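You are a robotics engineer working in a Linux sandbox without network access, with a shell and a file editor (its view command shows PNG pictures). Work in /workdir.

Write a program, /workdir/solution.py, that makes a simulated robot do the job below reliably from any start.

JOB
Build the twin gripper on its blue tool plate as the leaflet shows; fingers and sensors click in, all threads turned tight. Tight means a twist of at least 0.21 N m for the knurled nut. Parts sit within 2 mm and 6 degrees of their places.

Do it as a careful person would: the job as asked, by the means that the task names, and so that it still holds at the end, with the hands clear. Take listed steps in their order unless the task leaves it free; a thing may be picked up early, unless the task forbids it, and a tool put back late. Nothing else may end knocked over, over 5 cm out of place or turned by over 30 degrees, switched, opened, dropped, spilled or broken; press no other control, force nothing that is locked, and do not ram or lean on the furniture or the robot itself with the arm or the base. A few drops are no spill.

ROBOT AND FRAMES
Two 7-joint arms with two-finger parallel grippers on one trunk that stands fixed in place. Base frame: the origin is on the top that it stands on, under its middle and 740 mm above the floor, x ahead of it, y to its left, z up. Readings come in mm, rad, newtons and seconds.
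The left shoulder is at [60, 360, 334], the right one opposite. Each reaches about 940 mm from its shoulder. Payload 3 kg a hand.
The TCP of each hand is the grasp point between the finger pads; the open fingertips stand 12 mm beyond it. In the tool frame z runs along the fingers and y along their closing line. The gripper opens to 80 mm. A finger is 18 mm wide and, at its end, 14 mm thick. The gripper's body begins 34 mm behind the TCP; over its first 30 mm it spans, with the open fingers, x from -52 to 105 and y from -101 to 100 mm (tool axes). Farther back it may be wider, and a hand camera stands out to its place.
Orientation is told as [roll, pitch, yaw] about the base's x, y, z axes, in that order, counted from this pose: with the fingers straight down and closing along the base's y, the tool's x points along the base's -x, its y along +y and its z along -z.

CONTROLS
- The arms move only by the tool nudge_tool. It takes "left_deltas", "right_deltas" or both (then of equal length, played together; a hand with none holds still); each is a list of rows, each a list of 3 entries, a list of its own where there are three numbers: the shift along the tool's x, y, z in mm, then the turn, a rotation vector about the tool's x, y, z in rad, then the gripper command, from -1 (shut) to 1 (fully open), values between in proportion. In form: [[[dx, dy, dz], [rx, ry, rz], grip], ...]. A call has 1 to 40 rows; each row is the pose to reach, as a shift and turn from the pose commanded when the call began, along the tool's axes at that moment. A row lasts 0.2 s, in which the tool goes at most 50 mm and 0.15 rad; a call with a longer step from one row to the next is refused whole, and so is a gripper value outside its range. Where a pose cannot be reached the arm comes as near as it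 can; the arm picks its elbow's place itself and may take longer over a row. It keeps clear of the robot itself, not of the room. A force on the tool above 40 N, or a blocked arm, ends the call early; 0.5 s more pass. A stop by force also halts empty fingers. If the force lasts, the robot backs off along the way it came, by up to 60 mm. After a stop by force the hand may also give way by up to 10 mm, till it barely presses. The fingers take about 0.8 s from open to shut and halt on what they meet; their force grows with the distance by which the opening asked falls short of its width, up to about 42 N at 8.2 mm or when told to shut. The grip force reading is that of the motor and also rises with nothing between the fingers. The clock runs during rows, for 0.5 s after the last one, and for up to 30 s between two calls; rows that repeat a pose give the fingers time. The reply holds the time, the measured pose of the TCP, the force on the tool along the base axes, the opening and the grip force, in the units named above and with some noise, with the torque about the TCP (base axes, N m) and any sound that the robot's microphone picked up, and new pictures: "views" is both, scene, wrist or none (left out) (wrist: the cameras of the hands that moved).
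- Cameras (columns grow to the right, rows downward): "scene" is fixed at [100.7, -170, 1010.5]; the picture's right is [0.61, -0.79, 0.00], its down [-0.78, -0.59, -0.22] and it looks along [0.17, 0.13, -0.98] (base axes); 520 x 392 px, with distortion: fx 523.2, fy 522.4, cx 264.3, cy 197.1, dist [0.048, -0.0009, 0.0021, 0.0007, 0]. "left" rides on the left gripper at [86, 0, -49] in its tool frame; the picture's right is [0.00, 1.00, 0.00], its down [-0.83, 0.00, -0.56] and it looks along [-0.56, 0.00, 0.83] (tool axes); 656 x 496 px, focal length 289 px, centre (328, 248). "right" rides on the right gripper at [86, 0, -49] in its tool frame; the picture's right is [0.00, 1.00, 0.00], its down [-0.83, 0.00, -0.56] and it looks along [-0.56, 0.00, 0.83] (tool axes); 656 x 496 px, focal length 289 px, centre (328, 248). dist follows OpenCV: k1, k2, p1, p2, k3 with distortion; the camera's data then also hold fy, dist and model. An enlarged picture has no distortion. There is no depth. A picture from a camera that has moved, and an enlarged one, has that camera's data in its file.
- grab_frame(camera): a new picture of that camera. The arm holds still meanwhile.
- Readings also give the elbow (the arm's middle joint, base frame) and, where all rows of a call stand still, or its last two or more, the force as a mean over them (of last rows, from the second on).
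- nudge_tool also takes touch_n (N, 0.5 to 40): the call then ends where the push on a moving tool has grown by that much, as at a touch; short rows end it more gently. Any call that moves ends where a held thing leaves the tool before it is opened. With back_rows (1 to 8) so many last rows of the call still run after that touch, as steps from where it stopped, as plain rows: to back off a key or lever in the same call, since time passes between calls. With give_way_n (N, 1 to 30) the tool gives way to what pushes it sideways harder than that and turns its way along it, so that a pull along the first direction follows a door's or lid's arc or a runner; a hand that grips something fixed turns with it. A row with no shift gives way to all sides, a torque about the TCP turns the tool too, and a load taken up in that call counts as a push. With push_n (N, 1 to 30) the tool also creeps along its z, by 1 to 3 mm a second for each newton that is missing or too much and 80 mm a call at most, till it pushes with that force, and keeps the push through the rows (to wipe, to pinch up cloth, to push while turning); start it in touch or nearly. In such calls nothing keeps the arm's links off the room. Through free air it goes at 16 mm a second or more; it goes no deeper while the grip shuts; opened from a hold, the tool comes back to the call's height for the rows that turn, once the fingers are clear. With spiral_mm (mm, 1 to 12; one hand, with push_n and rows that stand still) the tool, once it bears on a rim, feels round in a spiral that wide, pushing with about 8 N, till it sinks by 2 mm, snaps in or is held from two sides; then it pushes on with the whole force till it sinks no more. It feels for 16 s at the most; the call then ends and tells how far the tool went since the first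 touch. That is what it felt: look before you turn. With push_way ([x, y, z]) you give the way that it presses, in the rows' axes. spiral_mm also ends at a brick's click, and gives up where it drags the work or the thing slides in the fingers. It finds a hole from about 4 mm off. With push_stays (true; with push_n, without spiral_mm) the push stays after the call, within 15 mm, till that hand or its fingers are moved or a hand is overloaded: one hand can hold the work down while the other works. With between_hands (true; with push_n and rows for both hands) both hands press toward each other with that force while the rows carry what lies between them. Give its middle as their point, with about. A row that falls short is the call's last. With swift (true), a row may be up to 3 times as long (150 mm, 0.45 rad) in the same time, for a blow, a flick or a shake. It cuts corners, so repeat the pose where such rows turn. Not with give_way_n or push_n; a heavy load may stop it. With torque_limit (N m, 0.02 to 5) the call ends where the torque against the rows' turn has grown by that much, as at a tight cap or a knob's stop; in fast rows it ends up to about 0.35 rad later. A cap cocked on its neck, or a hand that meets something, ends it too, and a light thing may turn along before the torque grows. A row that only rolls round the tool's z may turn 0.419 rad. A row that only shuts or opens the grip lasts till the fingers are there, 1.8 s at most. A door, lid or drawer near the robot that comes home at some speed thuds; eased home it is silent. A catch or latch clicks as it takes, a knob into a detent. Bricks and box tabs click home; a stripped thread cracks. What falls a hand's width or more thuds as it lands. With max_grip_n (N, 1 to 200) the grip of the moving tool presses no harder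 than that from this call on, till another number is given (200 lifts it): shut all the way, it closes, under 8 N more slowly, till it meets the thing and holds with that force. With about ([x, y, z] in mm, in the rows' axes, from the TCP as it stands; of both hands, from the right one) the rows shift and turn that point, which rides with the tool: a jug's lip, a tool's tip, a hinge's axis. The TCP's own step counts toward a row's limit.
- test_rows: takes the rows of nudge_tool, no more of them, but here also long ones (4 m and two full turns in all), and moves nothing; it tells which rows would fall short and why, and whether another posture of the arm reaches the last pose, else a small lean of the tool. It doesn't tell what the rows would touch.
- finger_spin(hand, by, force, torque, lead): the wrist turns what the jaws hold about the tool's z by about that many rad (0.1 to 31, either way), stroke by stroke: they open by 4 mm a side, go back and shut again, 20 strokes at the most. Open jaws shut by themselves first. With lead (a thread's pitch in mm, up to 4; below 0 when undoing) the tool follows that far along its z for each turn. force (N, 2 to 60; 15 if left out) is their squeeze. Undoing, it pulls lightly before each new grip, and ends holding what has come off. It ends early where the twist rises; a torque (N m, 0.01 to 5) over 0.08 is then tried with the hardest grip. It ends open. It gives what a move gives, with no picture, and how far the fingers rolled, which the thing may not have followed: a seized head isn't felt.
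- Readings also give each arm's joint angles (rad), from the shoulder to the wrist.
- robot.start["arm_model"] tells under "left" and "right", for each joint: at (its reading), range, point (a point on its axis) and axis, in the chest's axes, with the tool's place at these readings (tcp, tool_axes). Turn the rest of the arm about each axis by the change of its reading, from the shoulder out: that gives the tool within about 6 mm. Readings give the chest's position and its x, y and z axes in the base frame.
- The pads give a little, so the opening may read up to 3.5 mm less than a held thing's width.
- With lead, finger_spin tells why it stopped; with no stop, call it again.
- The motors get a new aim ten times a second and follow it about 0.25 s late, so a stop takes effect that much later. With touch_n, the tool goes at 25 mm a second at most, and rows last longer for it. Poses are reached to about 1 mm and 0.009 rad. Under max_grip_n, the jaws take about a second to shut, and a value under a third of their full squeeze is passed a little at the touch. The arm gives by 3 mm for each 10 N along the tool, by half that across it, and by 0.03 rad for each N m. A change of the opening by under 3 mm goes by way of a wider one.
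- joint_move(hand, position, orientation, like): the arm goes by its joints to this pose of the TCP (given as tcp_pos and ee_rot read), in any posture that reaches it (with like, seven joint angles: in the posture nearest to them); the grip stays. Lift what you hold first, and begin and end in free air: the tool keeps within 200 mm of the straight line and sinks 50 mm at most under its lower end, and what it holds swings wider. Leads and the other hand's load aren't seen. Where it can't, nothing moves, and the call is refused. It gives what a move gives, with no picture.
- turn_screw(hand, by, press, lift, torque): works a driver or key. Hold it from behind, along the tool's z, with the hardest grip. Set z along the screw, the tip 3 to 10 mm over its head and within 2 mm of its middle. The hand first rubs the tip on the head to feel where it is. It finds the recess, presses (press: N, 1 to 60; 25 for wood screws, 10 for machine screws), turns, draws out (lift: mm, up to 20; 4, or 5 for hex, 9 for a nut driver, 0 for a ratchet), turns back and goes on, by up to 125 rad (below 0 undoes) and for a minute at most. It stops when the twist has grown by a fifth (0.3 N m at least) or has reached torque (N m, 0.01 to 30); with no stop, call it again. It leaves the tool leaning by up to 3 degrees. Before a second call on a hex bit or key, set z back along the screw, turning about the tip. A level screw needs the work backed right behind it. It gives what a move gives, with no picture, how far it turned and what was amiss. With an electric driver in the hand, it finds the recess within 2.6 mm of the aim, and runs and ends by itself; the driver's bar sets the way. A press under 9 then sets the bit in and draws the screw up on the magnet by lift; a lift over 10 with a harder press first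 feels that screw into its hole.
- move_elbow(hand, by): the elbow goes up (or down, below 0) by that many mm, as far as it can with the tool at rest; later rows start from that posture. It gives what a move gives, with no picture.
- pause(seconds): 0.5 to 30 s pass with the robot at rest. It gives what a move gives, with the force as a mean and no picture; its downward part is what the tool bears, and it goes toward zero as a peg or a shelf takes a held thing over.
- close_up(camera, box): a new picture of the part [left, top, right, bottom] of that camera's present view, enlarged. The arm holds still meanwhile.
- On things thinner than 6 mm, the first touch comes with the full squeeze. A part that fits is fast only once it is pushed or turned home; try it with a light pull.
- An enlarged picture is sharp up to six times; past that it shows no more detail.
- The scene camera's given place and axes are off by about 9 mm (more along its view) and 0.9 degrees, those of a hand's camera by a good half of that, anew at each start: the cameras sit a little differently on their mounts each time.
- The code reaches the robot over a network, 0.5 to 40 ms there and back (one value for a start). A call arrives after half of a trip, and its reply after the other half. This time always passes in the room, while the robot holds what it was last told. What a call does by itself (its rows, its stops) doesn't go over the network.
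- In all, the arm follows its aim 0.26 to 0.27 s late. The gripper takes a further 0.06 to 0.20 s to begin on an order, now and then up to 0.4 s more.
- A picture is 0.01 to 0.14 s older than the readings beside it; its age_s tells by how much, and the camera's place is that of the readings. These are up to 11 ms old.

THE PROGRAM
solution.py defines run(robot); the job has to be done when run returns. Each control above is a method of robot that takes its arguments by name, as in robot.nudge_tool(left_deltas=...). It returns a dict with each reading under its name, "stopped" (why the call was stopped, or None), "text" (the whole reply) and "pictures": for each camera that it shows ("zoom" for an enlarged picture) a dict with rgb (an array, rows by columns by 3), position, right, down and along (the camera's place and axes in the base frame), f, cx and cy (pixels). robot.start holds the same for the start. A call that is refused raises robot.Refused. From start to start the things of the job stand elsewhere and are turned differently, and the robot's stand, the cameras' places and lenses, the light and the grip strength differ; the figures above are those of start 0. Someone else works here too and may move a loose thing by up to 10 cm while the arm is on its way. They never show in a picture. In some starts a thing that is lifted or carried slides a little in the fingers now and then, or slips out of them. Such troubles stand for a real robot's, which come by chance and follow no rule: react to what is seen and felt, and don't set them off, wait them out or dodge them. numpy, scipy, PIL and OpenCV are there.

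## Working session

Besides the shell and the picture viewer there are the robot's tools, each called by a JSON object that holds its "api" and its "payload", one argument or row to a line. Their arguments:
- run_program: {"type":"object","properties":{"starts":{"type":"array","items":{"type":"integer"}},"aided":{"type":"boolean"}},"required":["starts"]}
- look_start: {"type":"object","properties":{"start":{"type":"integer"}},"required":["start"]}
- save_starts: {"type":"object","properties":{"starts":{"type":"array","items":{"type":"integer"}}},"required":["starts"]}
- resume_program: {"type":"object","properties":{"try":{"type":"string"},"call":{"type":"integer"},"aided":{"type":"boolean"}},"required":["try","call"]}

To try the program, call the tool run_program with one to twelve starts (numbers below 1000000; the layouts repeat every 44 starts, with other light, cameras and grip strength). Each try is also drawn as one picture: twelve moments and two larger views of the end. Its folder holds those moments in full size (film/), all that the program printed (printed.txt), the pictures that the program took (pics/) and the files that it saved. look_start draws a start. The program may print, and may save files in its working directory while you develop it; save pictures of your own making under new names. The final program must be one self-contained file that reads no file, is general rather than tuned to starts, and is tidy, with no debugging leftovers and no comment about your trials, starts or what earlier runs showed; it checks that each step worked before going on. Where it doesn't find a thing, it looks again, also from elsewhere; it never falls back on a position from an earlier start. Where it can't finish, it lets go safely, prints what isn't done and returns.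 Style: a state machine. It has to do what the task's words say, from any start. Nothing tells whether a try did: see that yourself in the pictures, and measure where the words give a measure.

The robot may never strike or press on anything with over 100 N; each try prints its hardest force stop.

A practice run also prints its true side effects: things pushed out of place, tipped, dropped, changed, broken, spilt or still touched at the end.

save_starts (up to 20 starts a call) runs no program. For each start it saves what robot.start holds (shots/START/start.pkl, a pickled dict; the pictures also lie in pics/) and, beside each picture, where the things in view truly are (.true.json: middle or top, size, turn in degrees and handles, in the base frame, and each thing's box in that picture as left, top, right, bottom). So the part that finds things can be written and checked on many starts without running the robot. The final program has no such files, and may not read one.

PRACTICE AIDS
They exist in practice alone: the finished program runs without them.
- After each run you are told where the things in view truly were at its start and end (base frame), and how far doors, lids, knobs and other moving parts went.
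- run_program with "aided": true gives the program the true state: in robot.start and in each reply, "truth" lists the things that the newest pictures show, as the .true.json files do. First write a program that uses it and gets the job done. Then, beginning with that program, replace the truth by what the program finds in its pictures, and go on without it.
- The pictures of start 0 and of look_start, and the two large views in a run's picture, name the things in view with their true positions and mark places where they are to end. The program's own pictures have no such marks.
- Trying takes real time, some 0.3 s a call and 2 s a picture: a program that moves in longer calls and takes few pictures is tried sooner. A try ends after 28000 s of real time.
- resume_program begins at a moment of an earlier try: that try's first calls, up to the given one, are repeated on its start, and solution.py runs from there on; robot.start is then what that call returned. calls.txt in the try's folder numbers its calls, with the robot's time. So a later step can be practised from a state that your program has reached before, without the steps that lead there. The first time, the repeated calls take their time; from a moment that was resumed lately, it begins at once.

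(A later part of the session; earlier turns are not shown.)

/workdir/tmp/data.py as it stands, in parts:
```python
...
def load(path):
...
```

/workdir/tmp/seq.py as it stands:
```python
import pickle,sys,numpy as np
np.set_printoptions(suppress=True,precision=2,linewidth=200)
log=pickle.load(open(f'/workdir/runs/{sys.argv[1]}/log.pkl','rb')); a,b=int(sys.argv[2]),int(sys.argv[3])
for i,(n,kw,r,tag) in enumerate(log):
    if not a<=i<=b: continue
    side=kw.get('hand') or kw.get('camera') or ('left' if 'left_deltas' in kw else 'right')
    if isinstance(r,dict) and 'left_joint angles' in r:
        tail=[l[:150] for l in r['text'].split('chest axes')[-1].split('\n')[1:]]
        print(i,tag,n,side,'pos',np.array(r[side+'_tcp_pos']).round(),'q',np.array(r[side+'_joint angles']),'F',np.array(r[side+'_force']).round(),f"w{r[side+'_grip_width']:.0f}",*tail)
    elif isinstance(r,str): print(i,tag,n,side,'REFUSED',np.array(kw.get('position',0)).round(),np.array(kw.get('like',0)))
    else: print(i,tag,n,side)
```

```bash
cd /workdir && python tmp/seq.py 022_start26 266 288 | cut -c1-200; python tmp/seq.py 022_start41 18 36 | cut -c1-200;  python tmp/seq.py 022_start7 10 32 | cut -c1-300; cat runs/022_start7/log.txt | head -20 | cut -c1-200
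```

```text
266 approach joint_move left pos [354. 818. 330.] q [ 0.49 -0.08 -1.47  2.08 -0.09  1.07 -0.73] F [ 0. -1. -1.] w27 head pan, tilt: [-0.188, 1.133]
267 approach joint_move left pos [502. 613. 323.] q [ 0.61 -0.15 -1.09  2.15 -0.17  1.13 -0.63] F [1. 1. 1.] w27 head pan, tilt: [-0.188, 1.133]
268 approach joint_move left pos [554. 111. 336.] q [ 0.87  0.03 -0.36  2.02 -0.16  1.12 -0.59] F [-0. -1.  1.] w27 head pan, tilt: [-0.188, 1.133]
269 approach joint_move left pos [ 132. -232.  330.] q [ 0.72  0.2   0.77  1.88 -0.16  1.12 -0.53] F [0. 1. 0.] w27 head pan, tilt: [-0.188, 1.133]
270 approach joint_move left pos [ 132. -232.  124.] q [ 0.89  0.52  0.58  2.03 -0.42  0.71 -0.36] F [-0. -0.  0.] w27 head pan, tilt: [-0.188, 1.133]
271 approach grab_frame left
272 grip nudge_tool left pos [ 133. -230.  107.] q [ 0.9   0.55  0.55  2.04 -0.46  0.68 -0.34] F [-0. -1.  0.] w27 head pan, tilt: [-0.188, 1.133]
273 recover pause right pos [ 354. -817.  320.] q [ 0.63  0.02 -1.63  2.1   0.02  1.04 -0.82] F [ 0.  0. -0.] w35 head pan, tilt: [-0.188, 1.133]
274 find nudge_tool left pos [ 132. -230.  148.] q [ 0.87  0.47  0.6   2.04 -0.39  0.74 -0.38] F [-1.  0.  1.] w27 head pan, tilt: [-0.188, 1.133]
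275 find joint_move left pos [525.  37. 245.] q [ 0.84  0.17 -0.17  2.08 -0.28  0.94 -0.51] F [-0. -0. -0.] w27 head pan, tilt: [-0.188, 1.133]
276 find joint_move left pos [569. 455. 332.] q [ 0.81 -0.1  -0.96  2.13 -0.13  1.13 -0.66] F [ 2.  0. -0.] w27 head pan, tilt: [-0.188, 1.133]
277 find joint_move left pos [353. 818. 320.] q [ 0.63 -0.03 -1.62  2.1  -0.03  1.04 -0.78] F [0. 0. 0.] w27 head pan, tilt: [-0.188, 1.133]
278 find joint_move right pos [ 499. -217.  306.] q [ 1.48 -0.3  -1.11  2.25 -0.25  1.22 -2.04] F [-0.  0.  0.] w35 head pan, tilt: [-0.188, 1.133]
279 find joint_move right pos [ 132. -102.  172.] q [ 2.   -0.56 -0.77  2.92 -0.53  0.99 -2.98] F [ 1. -0.  0.] w35 head pan, tilt: [-0.188, 1.133]
280 find close_up right
281 find nudge_tool right pos [ 132. -102.  213.] q [ 1.96 -0.69 -0.69  2.88 -0.49  1.15 -2.98] F [ 0.  0. -0.] w35 head pan, tilt: [-0.188, 1.133]
282 find joint_move right pos [279.  16. 251.] q [ 1.2  -0.23 -0.12  2.55 -0.23  0.81 -2.98] F [0. 0. 0.] w35 head pan, tilt: [-0.188, 1.133]
283 find joint_move right pos [ 309. -129.  238.] q [ 0.72 -0.36  0.    2.67  0.06  1.08 -2.98] F [-0.  0.  0.] w35 head pan, tilt: [-0.188, 1.133]
284 find close_up right
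285 find joint_move right pos [ 310. -334.  238.] q [-0.68 -0.92  0.74  2.9   0.65  1.36 -3.12] F [0. 1. 0.] w35 head pan, tilt: [-0.188, 1.133]
286 find close_up right
287 recover pause right pos [ 310. -334.  238.] q [-0.68 -0.92  0.74  2.9   0.65  1.36 -3.12] F [-0. -0.  0.] w35 head pan, tilt: [-0.188, 1.133]
288 approach joint_move right pos [ 500. -546.  281.] q [ 0.26 -0.16 -0.73  2.35  0.2   0.96 -1.52] F [ 0. -0.  0.] w35 head pan, tilt: [-0.188, 1.133]
18 survey joint_move right pos [ 241. -132.  271.] q [ 1.67 -0.42 -0.7   2.54 -0.24  1.55  0.13] F [-0.  0.  1.] w0
19 survey grab_frame right
20 survey joint_move right pos [453. -80. 341.] q [ 1.46 -0.24 -0.75  2.23 -0.33  1.16 -0.32] F [-0.  1.  0.] w0
21 survey joint_move right pos [ 450. -146.  271.] q [ 0.88 -0.01 -0.2   2.24 -0.47  1.34 -0.68] F [-1.  0.  0.] w0
22 survey grab_frame right
23 survey joint_move right pos [ 450. -356.  271.] q [ 0.34 -0.31 -0.1   2.59 -0.68  1.13 -0.94] F [ 0.  1. -0.] w0
24 survey grab_frame right
25 survey joint_move right pos [ 308. -382.  271.] q [-0.25 -0.48  0.02  2.69  0.18  1.51  0.23] F [ 0. -0. -0.] w0
26 survey grab_frame right
27 calibrate joint_move right pos [ 318. -153.  178.] q [ 0.6  -0.27  0.02  2.78  0.2   0.85 -2.67] F [-1. -0. -0.] w0
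28 calibrate close_up right
29 calibrate joint_move right pos [259. -38. 185.] q [ 1.49 -0.27 -0.5   2.76 -0.22  0.65 -3.07] F [-1. -0.  0.] w0
30 calibrate joint_move right pos [135. -47. 178.] q [ 2.16 -0.41 -0.81  2.79 -0.57  0.94 -3.41] F [-0.  1. -0.] w0
31 calibrate close_up right
32 calibrate joint_move right pos [208. -28. 213.] q [ 2.01 -0.47 -0.88  2.71 -0.5   0.92 -2.15] F [-0.  1. -0.] w0
33 calibrate joint_move right pos [ 193. -159.  218.] q [ 1.64 -0.75 -0.7   2.9  -0.44  1.27  0.34] F [-0.  1. -0.] w0
34 calibrate close_up right
35 recover pause right pos [ 193. -159.  218.] q [ 1.64 -0.75 -0.7   2.9  -0.44  1.27  0.34] F [ 0. -0.  0.] w0
36 survey joint_move right pos [ 361. -115.  226.] q [ 1.76 -0.44 -1.14  2.54 -0.25  1.05 -0.13] F [-1.  1.  1.] w0
10 survey joint_move left pos [488.  42. 271.] q [0.38 0.21 0.1  1.97 0.49 1.35 0.8 ] F [-1.  0. -1.] w0 hardest press of base, trunk or arm so far: 43 N stops so far: 2
11 survey grab_frame left
12 survey joint_move left pos [488. 252. 271.] q [ 0.17  0.04 -0.07  2.16  0.34  1.45  0.49] F [-0.  0.  0.] w0 hardest press of base, trunk or arm so far: 43 N stops so far: 2
13 survey grab_frame left
14 survey joint_move left pos [294. 330. 271.] q [ 0.07 -0.51  0.01  2.71  0.05  1.54  0.06] F [-1.  1.  0.] w0 hardest press of base, trunk or arm so far: 43 N stops so far: 2
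15 survey grab_frame left
16 survey joint_move left pos [263. 160. 271.] q [ 0.48 -0.42  0.09  2.64  0.33  1.45  0.42] F [-0.  0.  0.] w0 hardest press of base, trunk or arm so far: 43 N stops so far: 2
17 survey grab_frame left
18 survey joint_move left pos [214.  20. 271.] q [ 0.78 -0.24  0.15  2.49  0.51  1.32  0.67] F [0. 0. 1.] w0 hardest press of base, trunk or arm so far: 43 N stops so far: 2
19 survey grab_frame left
20 survey joint_move left pos [511. 331. 275.] q [ 0.77 -0.11 -0.81  2.3   0.26  1.18 -0.07] F [0. 1. 0.] w0 hardest press of base, trunk or arm so far: 43 N stops so far: 2
21 survey joint_move left pos [354. 818. 320.] q [ 0.63 -0.02 -1.62  2.1  -0.02  1.04 -0.78] F [-0. -0. -0.] w0 hardest press of base, trunk or arm so far: 43 N stops so far: 2
22 survey joint_move right pos [ 536. -561.  263.] q [ 0.99 -0.01 -1.37  2.26 -0.11  0.9  -0.45] F [-0. -1.  0.] w0 hardest press of base, trunk or arm so far: 43 N stops so far: 2
23 survey joint_move right pos [ 242. -132.  271.] q [ 1.67 -0.42 -0.7   2.54 -0.24  1.55  0.13] F [ 0.  0. -0.] w0 hardest press of base, trunk or arm so far: 43 N stops so far: 2
24 survey grab_frame right
25 survey joint_move right pos [454. -80. 342.] q [ 1.46 -0.24 -0.75  2.23 -0.33  1.17 -0.32] F [-0.  0.  0.] w0 hardest press of base, trunk or arm so far: 43 N stops so far: 2
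26 survey joint_move right pos [ 450. -146.  271.] q [ 0.89 -0.01 -0.2   2.24 -0.46  1.34 -0.68] F [0. 0. 0.] w0 hardest press of base, trunk or arm so far: 43 N stops so far: 2
27 survey grab_frame right
28 survey joint_move right pos [ 450. -356.  271.] q [ 0.34 -0.3  -0.1   2.59 -0.68  1.13 -0.94] F [0. 1. 0.] w0 hardest press of base, trunk or arm so far: 43 N stops so far: 2
29 survey grab_frame right
30 survey joint_move right pos [ 308. -381.  271.] q [-0.24 -0.48  0.02  2.69  0.17  1.51  0.24] F [0. 0. 0.] w0 hardest press of base, trunk or arm so far: 43 N stops so far: 2
31 survey grab_frame right
32 calibrate joint_move right pos [184. 151. 217.] q [1.09 0.08 0.18 2.32 0.49 0.73 1.42] F [ 0.  0. -0.] w0 hardest press of base, trunk or arm so far: 43 N stops so far: 2
== begin call 1 t=0 real=0
== survey call 3 t=3 real=2
   !! survey: stopped (right hand): the arm was blocked (forearm on something outside); the commanded pose is now the measured one
== recover call 5 t=8 real=7
== survey call 6 t=9 real=8
   !! survey: stopped (right hand): the arm was blocked (forearm on something outside); the commanded pose is now the measured one
== recover call 9 t=13 real=13
== survey call 10 t=14 real=14
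== calibrate call 32 t=40 real=50
   mounts [('right', '[-2.99 -2.92 -9.76] [-0.6 -0.3 -0.3]'), ('left', '[ 1.75  2.26 -5.91] [-0.3  0.1  0.1]')]
== take_stock call 47 t=74 real=93
      seated centring bush dz -2.82 r=0.20 true [0.0, 19.0] yaw 164.0 off 294
      seated centring bush dz 0.01 r=0.18 true [0.0, 19.0] yaw 164.0 off 203
   stock plate0.94 nut0.88 body0.85 body0.85 nut0.85 bush0.85 sensor0.84 sensor0.83 flat0.82 vee0.82 bush0.82 flat0.80 vee0.78 stand0.85 stand0.86 missing []
== choose call 47 t=74 real=369
   PLAN right centring bush at [364. -15.  10.] up1.0 lean 0 w12 open 25 m0.70 q[ 0.8  0.2 -0.   2.5 -0.   0.4 -0.5] -> the centring bush on the right m0.42 stroke 0 cpu 60
== approach call 47 t=74 real=429
   mv#49  tool [-881.9  408.2 -291.5   -0.2   -0.3  -96.8] F [0.1 0.2 0.4] w25.1 sq0  hardest press of base, trunk or arm so far: 43 N
== grip call 54 t=117 real=454
   mv#54  tool [-117.3  165.3  -46.8   -0.1   -0.6  176.7] F [ 0.4  0.  -1.1] w25.1 sq0  hardest press of base, trunk or arm so far: 43 N
```

```bash
cd /workdir && python tmp/seq.py 022_start7 0 9 | cut -c1-330; python - <<'E'
import pickle,numpy as np
for s in range(44):
    d=pickle.load(open(f'/workdir/shots/{s}/start.pkl','rb'))
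    print(s,np.round(d['right_tcp_pos']),np.round(d['right_joint angles'],1),np.round(d['left_tcp_pos']),np.round(d['pictures']['scene']['position']),[ (k,d[k]) for k in d if 'head' in k],d['chest position'])
E
```

```text
0  start right pos [ 443. -356.  341.] q [ 0.01 -0.52  0.    2.56 -0.    1.1   0.01] F [1. 0. 0.] w80
1 begin nudge_tool left pos [429.  95. 340.] q [ 0.47 -0.29  0.14  2.36  0.05  1.06  0.58] F [-1. -0.  0.] w0
2 begin nudge_tool right pos [ 430. -355.  341.] q [ 0.01 -0.56  0.    2.59 -0.    1.11  0.02] F [-1.  0.  1.] w0
3 survey joint_move right pos [ 521. -426.  286.] q [ 0.23 -0.19 -0.39  2.39  0.01  0.95 -0.43] F [ 0. -0.  0.] w0
4 survey joint_move right pos [ 353. -818.  320.] q [ 0.65 -0.04 -1.64  2.1  -0.04  1.05 -0.77] F [ 0. -0.  0.] w0 stops so far: 1 stopped (right hand): the arm was blocked (forearm on something outside); the commanded pose is now the measured one
5 recover pause right pos [ 353. -818.  320.] q [ 0.65 -0.04 -1.64  2.1  -0.04  1.05 -0.77] F [ 0. -0.  0.] w0 stops so far: 1
6 survey joint_move left pos [488.  42. 271.] q [0.4  0.2  0.07 1.97 0.49 1.34 0.8 ] F [ 0. -0.  0.] w0 stops so far: 1
7 survey grab_frame left
8 survey joint_move left pos [488. 252. 272.] q [ 0.19  0.04 -0.09  2.16  0.34  1.45  0.49] F [-0. -0. -0.] w0 hardest press of base, trunk or arm so far: 43 N stops so far: 2 stopped (right hand): the arm was blocked (forearm on something outside); the commanded pose is now the measured one
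9 recover pause right pos [ 354. -818.  320.] q [ 0.65 -0.04 -1.64  2.1  -0.05  1.05 -0.76] F [-1. -0.  0.] w0 hardest press of base, trunk or arm so far: 43 N stops so far: 2
0 [ 479. -471.  304.] [-0.3 -0.3  0.   2.5  0.   1.  -0.3] [480.  72. 237.] [ 101. -170. 1010.] [] [0.0, 0.0, 333.9]
1 [ 452. -496.  320.] [-0.3 -0.4  0.   2.5  0.   1.  -0.3] [612. -18. 285.] [-135.    2. 1327.] [] [0.1, 0.2, 334.1]
2 [ 509. -233.  299.] [ 0.2 -0.2  0.1  2.4  0.   1.   0.3] [661. 195. 296.] [-103.  -21.  875.] [('head pan, tilt', [-0.354, 1.201])] [0.0, 0.1, 334.1]
3 [ 394. -535.  244.] [-0.5 -0.4  0.   2.7  0.   0.8 -0.5] [633. -78. 241.] [  71. -118. 1015.] [] [0.1, -0.1, 333.9]
4 [ 352. -484.  276.] [ 0.  -0.7 -0.4  2.8 -0.3  1.  -0.1] [554. -83. 290.] [  27. -119.  958.] [] [0.0, -0.1, 334.0]
5 [ 455. -333.  262.] [-0.  -0.4  0.1  2.7  0.   0.9  0. ] [557. 110. 280.] [ 82. -67. 962.] [] [0.1, 0.0, 334.0]
6 [ 510. -437.  255.] [-0.2 -0.2  0.   2.5  0.   0.8 -0.2] [484. -33. 332.] [  55. -198. 1040.] [] [0.0, 0.1, 334.0]
7 [ 443. -356.  341.] [ 0.  -0.5  0.   2.6 -0.   1.1  0. ] [570.  94. 310.] [   6.   10. 1000.] [] [0.1, -0.1, 333.8]
8 [ 425. -520.  292.] [-0.4 -0.4  0.   2.6  0.   0.9 -0.4] [533.  21. 293.] [ -59. -177. 1020.] [] [-0.1, -0.2, 334.1]
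9 [ 503. -197.  258.] [-0.3 -0.2  0.6  2.4  0.1  0.9  0.3] [493. 198. 328.] [ 67. 605. 662.] [] [-0.0, -0.0, 334.1]
10 [ 485. -472.  315.] [-0.3 -0.3  0.   2.4  0.   1.  -0.3] [543.  49. 281.] [ -82. -166. 1008.] [] [-0.1, -0.1, 334.0]
11 [ 493. -456.  256.] [-0.2 -0.2  0.   2.5  0.   0.8 -0.2] [477.  88. 241.] [ -70. -155.  999.] [] [-0.0, 0.0, 334.1]
12 [ 422. -521.  347.] [-0.4 -0.5 -0.   2.5 -0.   1.1 -0.4] [557. -56. 273.] [  70.    4. 1041.] [] [0.1, -0.0, 333.9]
13 [ 358. -460.  330.] [-0.3 -0.8 -0.   2.8 -0.   1.1 -0.3] [558. -48. 340.] [  82.  -85. 1018.] [] [0.0, 0.0, 334.1]
14 [ 504. -228.  250.] [-0.1 -0.2  0.4  2.5  0.1  0.8  0.2] [632. 136. 307.] [ 131. -738.  454.] [] [-0.0, -0.0, 334.0]
15 [ 544. -164.  264.] [0.3 0.  0.1 2.2 0.  0.9 0.4] [551. 242. 270.] [ 47.  46. 984.] [] [0.1, 0.2, 333.9]
16 [ 490. -210.  313.] [ 0.2 -0.3  0.1  2.4  0.   1.   0.3] [606. 140. 308.] [  86.   48. 1005.] [] [0.0, 0.1, 334.2]
17 [ 504. -444.  245.] [-0.2 -0.2  0.   2.5  0.   0.8 -0.2] [547. 144. 271.] [ 88. 121. 966.] [] [-0.3, -0.1, 334.0]
18 [ 449. -426.  347.] [-0.2 -0.5 -0.   2.5 -0.   1.1 -0.2] [556.  96. 303.] [  13.   82. 1052.] [] [-0.2, -0.0, 333.9]
19 [  69. -780.  314.] [-1.5 -0.4 -0.   2.5 -0.   1.  -1.5] [571. -21. 292.] [-123.  172.  893.] [] [-0.1, -0.0, 334.0]
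20 [ 460. -490.  301.] [-0.3 -0.3  0.   2.5  0.   1.  -0.3] [558.   1. 324.] [-274.  272.  769.] [] [0.1, 0.2, 333.9]
21 [ 463. -519.  346.] [-0.4 -0.4  0.   2.4  0.   1.1 -0.4] [484. -34. 323.] [  45.   66. 1036.] [] [0.0, 0.0, 334.2]
22 [ 694. -360.  241.] [-0.   0.3  0.   1.8 -0.   1.   0. ] [508. 296. 312.] [ 24. 807. 322.] [] [-0.0, 0.1, 334.2]
23 [ 397. -346.  333.] [ 0.  -0.7  0.   2.7  0.   1.1  0. ] [615. 109. 326.] [119. -35. 973.] [] [-0.0, -0.0, 333.9]
24 [ 469. -486.  346.] [-0.3 -0.4 -0.   2.4 -0.   1.1 -0.3] [649.  38. 274.] [ 77. 108. 974.] [] [0.1, -0.2, 333.9]
25 [ 484. -466.  298.] [-0.3 -0.3  0.   2.5  0.   1.  -0.3] [624.   7. 301.] [ 134. -774.  770.] [] [-0.1, 0.1, 334.1]
26 [ 442. -499.  347.] [-0.4 -0.4  0.   2.5  0.   1.1 -0.4] [627. -26. 308.] [-95. -12. 880.] [('head pan, tilt', [-0.188, 1.133])] [0.2, 0.0, 333.9]
27 [ 613. -319.  294.] [ 0.1  0.1  0.   2.1 -0.   1.   0.1] [634. 222. 242.] [ -25.  190. 1016.] [] [0.2, -0.1, 334.1]
28 [ 419. -345.  307.] [ 0.  -0.6  0.   2.7  0.   1.   0. ] [616.  26. 271.] [ -16. -153.  942.] [] [-0.0, -0.0, 334.1]
29 [ 585. -374.  345.] [-0.  -0.1  0.   2.1  0.   1.1 -0. ] [552.  90. 329.] [ -31.   -5. 1024.] [] [-0.1, 0.0, 334.1]
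30 [ 451. -432.  257.] [-0.2 -0.4  0.   2.7  0.   0.8 -0.2] [544.  18. 268.] [  15.   -4. 1014.] [] [0.1, 0.0, 334.2]
31 [ 511. -152.  342.] [ 0.3 -0.2  0.1  2.2  0.   1.1  0.4] [565. 364. 243.] [ -49.  -72. 1037.] [] [-0.1, -0.1, 334.0]
32 [ 365. -390.  337.] [-0.1 -0.8 -0.   2.8 -0.   1.2 -0.1] [567.  50. 254.] [  5. 114. 954.] [] [0.0, -0.0, 334.0]
33 [ 505. -295.  297.] [ 0.1 -0.3  0.1  2.4  0.   1.   0.1] [535. 223. 249.] [ 29.  69. 996.] [] [-0.0, 0.3, 334.0]
34 [ 513. -302.  316.] [ 0.  -0.3  0.1  2.4  0.   1.   0.1] [609.  96. 259.] [ 111. -163.  997.] [] [-0.3, 0.1, 333.9]
35 [ 463. -315.  338.] [ 0.1 -0.4  0.1  2.5  0.   1.1  0.1] [602. 184. 318.] [ 125.  -29. 1004.] [] [-0.1, 0.1, 333.9]
36 [ 519. -406.  275.] [-0.1 -0.2  0.   2.4  0.   0.9 -0.1] [579.  22. 328.] [ 84.  63. 961.] [] [0.2, 0.1, 334.0]
37 [ 336. -507.  343.] [-0.5 -0.8 -0.   2.7 -0.   1.2 -0.5] [581. -85. 270.] [ -14. -134.  981.] [] [-0.0, -0.1, 334.0]
38 [ 544. -275.  276.] [ 0.1 -0.1  0.1  2.3  0.   0.9  0.2] [541. 202. 340.] [ 1.000e+00 -3.000e+01  1.063e+03] [] [0.1, -0.2, 334.1]
39 [ 509. -311.  310.] [ 0.  -0.3  0.1  2.4  0.   1.   0.1] [467. 225. 342.] [ -8.  50. 999.] [] [-0.1, -0.1, 334.1]
40 [ 395. -485.  287.] [-0.4 -0.5  0.   2.7  0.   1.  -0.4] [610. -14. 334.] [  21.  -15. 1044.] [] [-0.0, -0.0, 333.9]
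41 [ 386. -513.  265.] [-0.5 -0.5  0.1  2.8  0.   0.9 -0.5] [556. -66. 272.] [  93.  -30. 1008.] [] [0.1, -0.2, 334.0]
42 [ 429. -483.  297.] [-0.3 -0.4  0.   2.6  0.   1.  -0.3] [558. -50. 270.] [  98. -117. 1058.] [] [-0.1, -0.0, 334.1]
43 [ 365. -436.  285.] [ 0.1 -0.7 -0.3  2.8 -0.3  1.  -0. ] [557. -60. 332.] [ 112.  -75. 1030.] [] [0.1, -0.1, 333.8]
```

View /workdir/runs/022_start7/film.png

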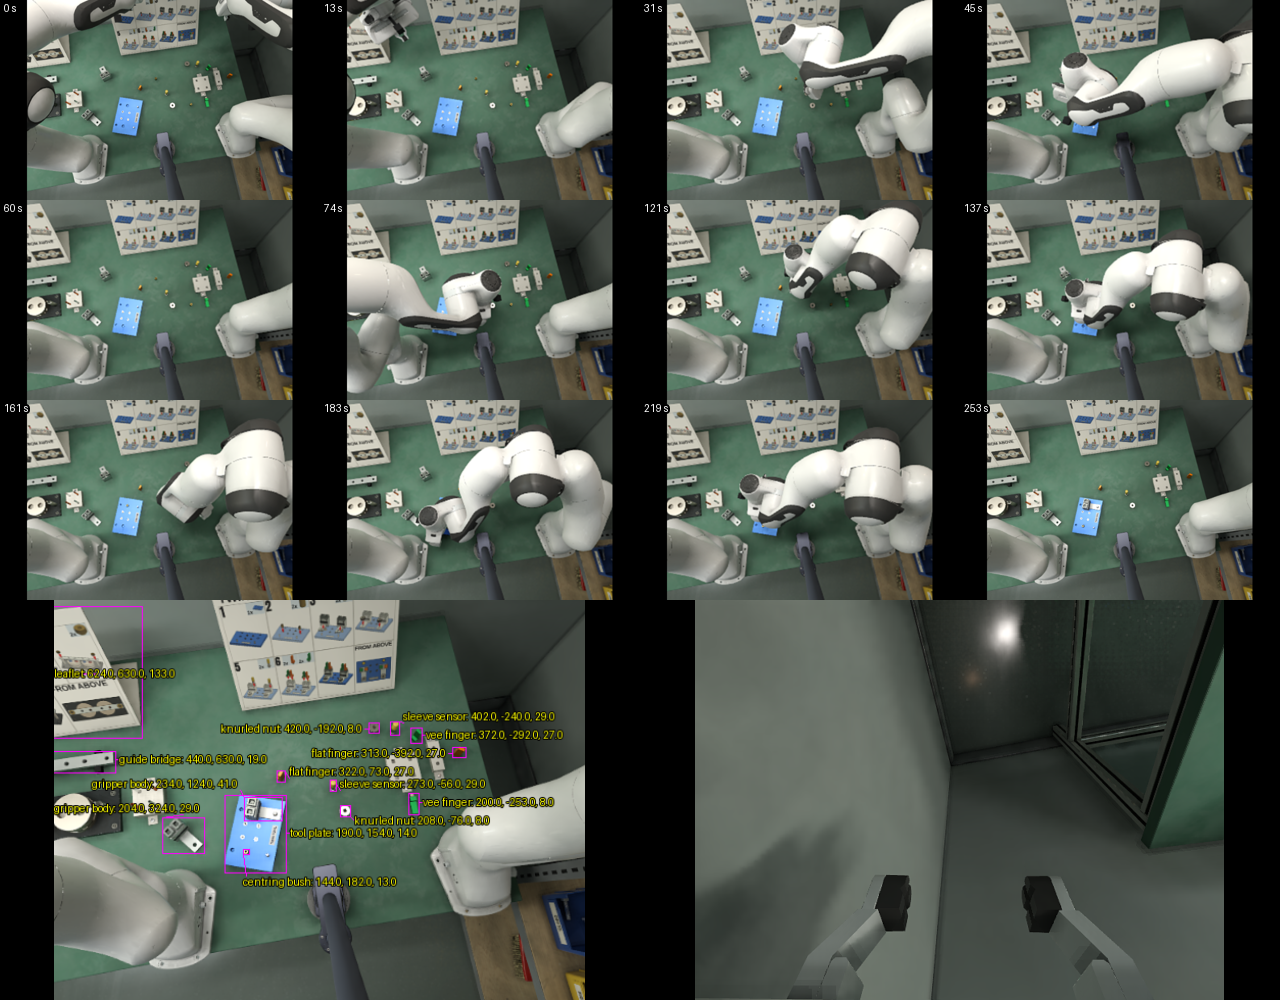

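```bash
cd /workdir && wc -l src/*.py && cat build.py
```

```text
    83 src/a_head.py
   227 src/b_shapes.py
   180 src/c_vision.py
   183 src/d_space.py
   235 src/e_arm.py
   113 src/f_search.py
   219 src/g_scene.py
   377 src/h_plan.py
   512 src/i_build.py
  2129 total
import sys,glob
# usage: build.py [extra files...]  -> solution.py
s=''.join(open(f).read() for f in sorted(glob.glob('/workdir/src/*.py'))+sys.argv[1:])
open('/workdir/solution.py','w').write(s); compile(s,'solution.py','exec'); print(len(s.split('\n')),'lines')
```

```bash
cd /workdir && cat src/a_head.py src/d_space.py
```

```text
"""Builds the twin gripper on its tool plate.

The hand cameras survey the mat and are calibrated on the plate. A state machine then fetches
one part after the other, fits it by sight and touch, and checks it before it goes on.
Lengths are in mm, angles in rad, and a pose is a 4 x 4 matrix in the base frame.
"""
import contextlib
import functools
import itertools
from dataclasses import dataclass

import cv2
import numpy as np
from scipy import ndimage
from scipy.spatial.transform import Rotation


# ---------------------------------------------------------------- poses

X, Y, Z = np.eye(3)
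NO_POINTS = np.zeros((0, 3))
DOWN = np.diag([-1.0, 1.0, -1.0, 1.0])  # the tool with its fingers straight down


def shift(x=0.0, y=0.0, z=0.0):
    pose = np.eye(4)
    pose[:3, 3] = x, y, z
    return pose


def turn(vector):
    pose = np.eye(4)
    pose[:3, :3] = Rotation.from_rotvec(vector).as_matrix()
    return pose


def turned(point, angle):
    """The pose that turns things about the vertical through a point."""
    return shift(*point) @ turn(angle * Z) @ shift(*-point)


def twist(six):
    """The pose made of a shift and a rotation vector."""
    return shift(*six[:3]) @ turn(six[3:])


def untwist(pose):
    return np.r_[pose[:3, 3], Rotation.from_matrix(pose[:3, :3]).as_rotvec()]


def inverse(pose):
    return np.linalg.inv(pose)


def carry(pose, points):
    """Points given in a frame, in the frame that holds its pose (or each of its poses)."""
    return np.asarray(points) @ np.swapaxes(pose[..., :3, :3], -1, -2) + pose[..., None, :3, 3]


def unit(vectors):
    return vectors / np.maximum(np.linalg.norm(vectors, axis=-1, keepdims=True), 1e-9)


def distance(a, b):
    """How far two poses are apart, seen from above."""
    return float(np.linalg.norm(a[:2, 3] - b[:2, 3]))


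def spread(low, high, step):
    """Evenly spaced values from low to high, at most a step apart."""
    return np.linspace(low, high, int(np.ceil(abs(high - low) / step)) + 1)


def circle(count):
    return np.arange(count) * 2 * np.pi / count


class Trouble(Exception):
    """A step did not go as planned."""


class NoWay(Trouble):
    """An arm cannot get to where it should go."""


# ---------------------------------------------------------------- the robot's shape and its room

HAND = [Box((-21, -104, -111), (21, 104, -35)),     # palm
        Box((-53, -18, -82), (-21, 18, -45)),       # connector
        Box((78, -14, -82), (112, 14, -49)),        # camera
        Box((21, -10, -100), (85, 10, -68)),        # its bracket
        Box((-44, -44, -160), (44, 90, -108))]      # flange
FOOT = 60, 360     # where the left arm stands; the right one is opposite
FINGERTIP = 12.5   # how far the fingers reach beyond the TCP
BALL = np.array([[0, 0, -1]] + [[np.cos(a) * r, np.sin(a) * r, z]
                                for r, z in ((1, 0), (0.7, -0.7)) for a in circle(8)])


@functools.lru_cache(maxsize=64)
def finger_boxes(opening):
    layers = ((9, 0, 15, -5, FINGERTIP), (10, 7, 21, -12, -5), (10, 9, 26.5, -36, -12))
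    return [Box((-half, side * (opening / 2 + inner), top), (half, side * (opening / 2 + outer), tip))
            for side in (-1, 1) for half, inner, outer, top, tip in layers]


def shell(boxes, step):
    """Points on the boxes, but for their faces toward the wrist."""
    skin = np.vstack([box.skin(step) for box in boxes])
    return np.unique(skin[skin[:, 5] > -1, :3], axis=0)


HAND_POINTS = shell(HAND, 14)


@functools.lru_cache(maxsize=64)
def hand_points(opening):
    return np.vstack([shell(finger_boxes(opening), 9), HAND_POINTS])


class Relief:
    """The height of whatever stands at each place of the table."""
    CELL = 2.0
    CORNER = np.array([-340.0, -1100.0])
    SIZE = (600, 1100)
    MARGINS = (2, 4, 8, 14, 24)
    NOTHING, WALL = -100.0, 2000.0

    def __init__(self, heights=None):
        self.heights = np.full(self.SIZE, self.NOTHING, np.float32) if heights is None else heights.copy()
        self.widened = {}

    @classmethod
    def cells(cls, points):
        return tuple(np.clip((points[..., axis] - corner) / cls.CELL + 0.5, 0, size - 1).astype(int)
                     for axis, (corner, size) in enumerate(zip(cls.CORNER, cls.SIZE)))

    @classmethod
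    @functools.cache
    def places(cls):
        return np.indices(cls.SIZE) * cls.CELL + cls.CORNER[:, None, None]

    @classmethod
    def of_room(cls, edge=-450.0):
        """The arms' feet, the camera mast, the walls, and the shelf that stands beyond the table's right edge."""
        relief = cls()
        x, y = cls.places()
        relief.heights[np.hypot(x - FOOT[0], abs(y) - FOOT[1]) < 78] = 15
        relief.heights[np.hypot(x, y) < 54] = 42
        relief.heights[(abs(y) < 30) & (x > -30) & (x < 73)] = 102
        relief.heights[np.hypot(np.maximum(x + 5, 0), y) < 27] = cls.WALL
        relief.heights[(x > 700) | (x < -300) | (y > 980) | (y < edge - 530) | ((x < 0) & (y < edge - 40))] = cls.WALL
        return relief

    def add(self, points):
        np.maximum.at(self.heights, self.cells(points), points[:, 2])
        self.widened = {}
        return self

    def widen(self, margin):
        """The heights with everything made wider by the margin."""
        if margin not in self.widened:
            reach = int(np.ceil(margin / self.CELL))
            disc = np.hypot(*(np.indices((2 * reach + 1,) * 2) - reach)) <= reach + 0.3
            self.widened[margin] = cv2.dilate(self.heights, disc.astype(np.uint8))
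        return self.widened[margin]

    def clearance(self, points, margins=MARGINS):
        """The room that each set of points has; zero or less where it touches something."""
        cells, heights = np.ravel_multi_index(self.cells(points), self.SIZE), points[..., 2].astype(np.float32)
        return np.max([np.minimum((heights - self.widen(margin).take(cells)).min(-1), margin)
                       for margin in margins], axis=0)


class Kinematics:
    """Joint angles to poses and back, for many poses at once."""
    PARKED = np.array([0.85, 0.0, -1.85, 2.1, 0.0, 1.04, -0.8])  # the shoulder's narrow side faces the other arm's work
    RADII = np.array([72, 64, 62, 58, 58, 64, 64, 64, 60, 60, 60, 56, 44, 56, 56, 56, 48.0])
    TRUNK, WRIST = slice(0, 5), slice(13, None)  # which of these balls belong to the arm's foot and to its end
    SLACK = 0.45  # a distance from the joints' ends that is wide enough

    def __init__(self, start, side):
        model = start['arm_model'][side]
        chest = shift(*start['chest position'])
        chest[:3, :3] = np.array(start['chest axes']).T
        tool = shift(*model['tcp'])
        tool[:3, :3] = np.array(model['tool_axes']).T
        self.tool = chest @ tool
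        self.zero = np.array(model['at'])
        self.low, self.high = np.array(model['range']).T
        self.points = carry(chest, model['point'])
        self.axes = unit(np.array(model['axis']) @ chest[:3, :3].T)
        self.shoulder = self.points[0]
        self.inner_side = -np.sign(self.forward(0 * self.zero[None])[2][0, 5, 1] * self.shoulder[1])

    def forward(self, joints):
        """The tool's poses, and a point and the direction of each joint's axis."""
        frame = np.tile(np.eye(4), (len(joints), 1, 1))
        points, axes = [], []
        for point, axis, angle in zip(self.points, self.axes, (joints - self.zero).T):
            points.append(frame[:, :3, :3] @ point + frame[:, :3, 3])
            axes.append(frame[:, :3, :3] @ axis)
            frame[:, :3, :3] = frame[:, :3, :3] @ Rotation.from_rotvec(angle[:, None] * axis).as_matrix()
            frame[:, :3, 3] = points[-1] - frame[:, :3, :3] @ point
        return frame @ self.tool, np.stack(points, 1), np.stack(axes, 1)

    def solve(self, poses, seeds):
        """Joint angles near the seeds but away from the joints' ends, and whether they reach the poses."""
        joints = np.array(seeds, float)
        miss = np.ones(len(joints))
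        for turn_number in range(22):
            todo = np.flatnonzero((miss > 3e-4) & ((miss < 0.15) | (turn_number < 10)))
            if not len(todo):
                break
            tool, points, axes = self.forward(joints[todo])
            spin = Rotation.from_matrix(poses[todo, :3, :3] @ np.swapaxes(tool[:, :3, :3], 1, 2))
            error = np.hstack([(poses[todo, :3, 3] - tool[:, :3, 3]) / 300, spin.as_rotvec()])
            miss[todo] = np.linalg.norm(error, axis=1)
            slopes = np.concatenate([np.cross(axes, tool[:, None, :3, 3] - points) / 300, axes], 2)
            ease = np.clip(joints[todo], self.low + self.SLACK, self.high - self.SLACK) - joints[todo]
            ease *= 0.5 * (turn_number < 10)
            error -= (ease[:, None] @ slopes)[:, 0]
            normal = np.swapaxes(slopes, 1, 2) @ slopes + 1e-3 * np.eye(6)
            step = ease + (slopes @ np.linalg.solve(normal, error[..., None]))[..., 0]
            step /= np.maximum(1, abs(step).max(1, keepdims=True) / 0.5)
            joints[todo] = np.clip(joints[todo] + step, self.low + 0.03, self.high - 0.03)
        return joints, miss < 2e-3

    def seeds(self, poses, swivel, flip):
        """Rough joint angles for the poses, with the third and the fifth joint as given."""
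        wrist = poses[:, :3, 3] - 210 * poses[:, :3, 2] - self.shoulder
        bearing = np.arctan2(wrist[:, 1], wrist[:, 0])
        seeds = np.tile([0, 0.3, swivel, 2.8, flip, 0.1, 0] if flip else [0, 0.2, swivel, 2.2, 0, 0.75, 0], (len(poses), 1))
        seeds[:, 0] = np.sign(self.axes[0, 2]) * bearing - swivel
        tool, _, axes = self.forward(seeds)
        rest = np.swapaxes(tool[:, :3, :3], 1, 2) @ poses[:, :3, :3]
        roll = np.arctan2(rest[:, 1, 0] - rest[:, 0, 1], rest[:, 0, 0] + rest[:, 1, 1])
        middle = (self.low[6] + self.high[6]) / 2
        seeds[:, 6] = (roll * (axes[:, 6] * tool[:, :3, 2]).sum(1) - middle + np.pi) % (2 * np.pi) - np.pi + middle
        return seeds

    def slack(self, joints):
        """How far each posture is from a joint's end and from a stretched elbow."""
        ends = np.minimum(joints - self.low, self.high - joints)
        ends[:, 3] = np.minimum(2 * ends[:, 3], joints[:, 3] - 0.7)
        return ends.min(1)

    def balls(self, joints):
        """The middles of balls that cover the arm, from its foot to its flange."""
        tool, points, axes = self.forward(joints)
        shoulder, top, elbow, wrist, flange = (points[:, i] for i in (1, 2, 3, 4, 6))
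        back = axes[:, 4] * np.sign(((elbow - wrist) * axes[:, 4]).sum(1, keepdims=True))
        return np.stack(
            [shoulder - drop * Z for drop in (310, 220, 130)]
            + [shoulder + side * 72 * axes[:, 1] for side in SIDES]
            + [shoulder + share * (top - shoulder) for share in (0.25, 0.55, 0.85)]
            + [elbow + side * 52 * axes[:, 3] for side in SIDES]
            + [wrist + length * back + self.inner_side * offset * axes[:, 5]
               for length, offset in ((300, 0), (205, 25), (105, 80), (0, 75), (0, 0))]
            + [flange - length * tool[:, :3, 2] for length in (130, 55)], 1)


def gap_to_balls(points, radii, balls, ball_radii):
    """The least gap between each set of points (or balls) and its set of balls."""
    square = ((points ** 2).sum(-1)[..., None] + (balls ** 2).sum(-1)[..., None, :]
              - 2 * points @ np.swapaxes(balls, -1, -2))
    return (np.sqrt(np.maximum(square, 0)) - np.reshape(radii, (-1, 1)) - ball_radii).min((-1, -2))
```

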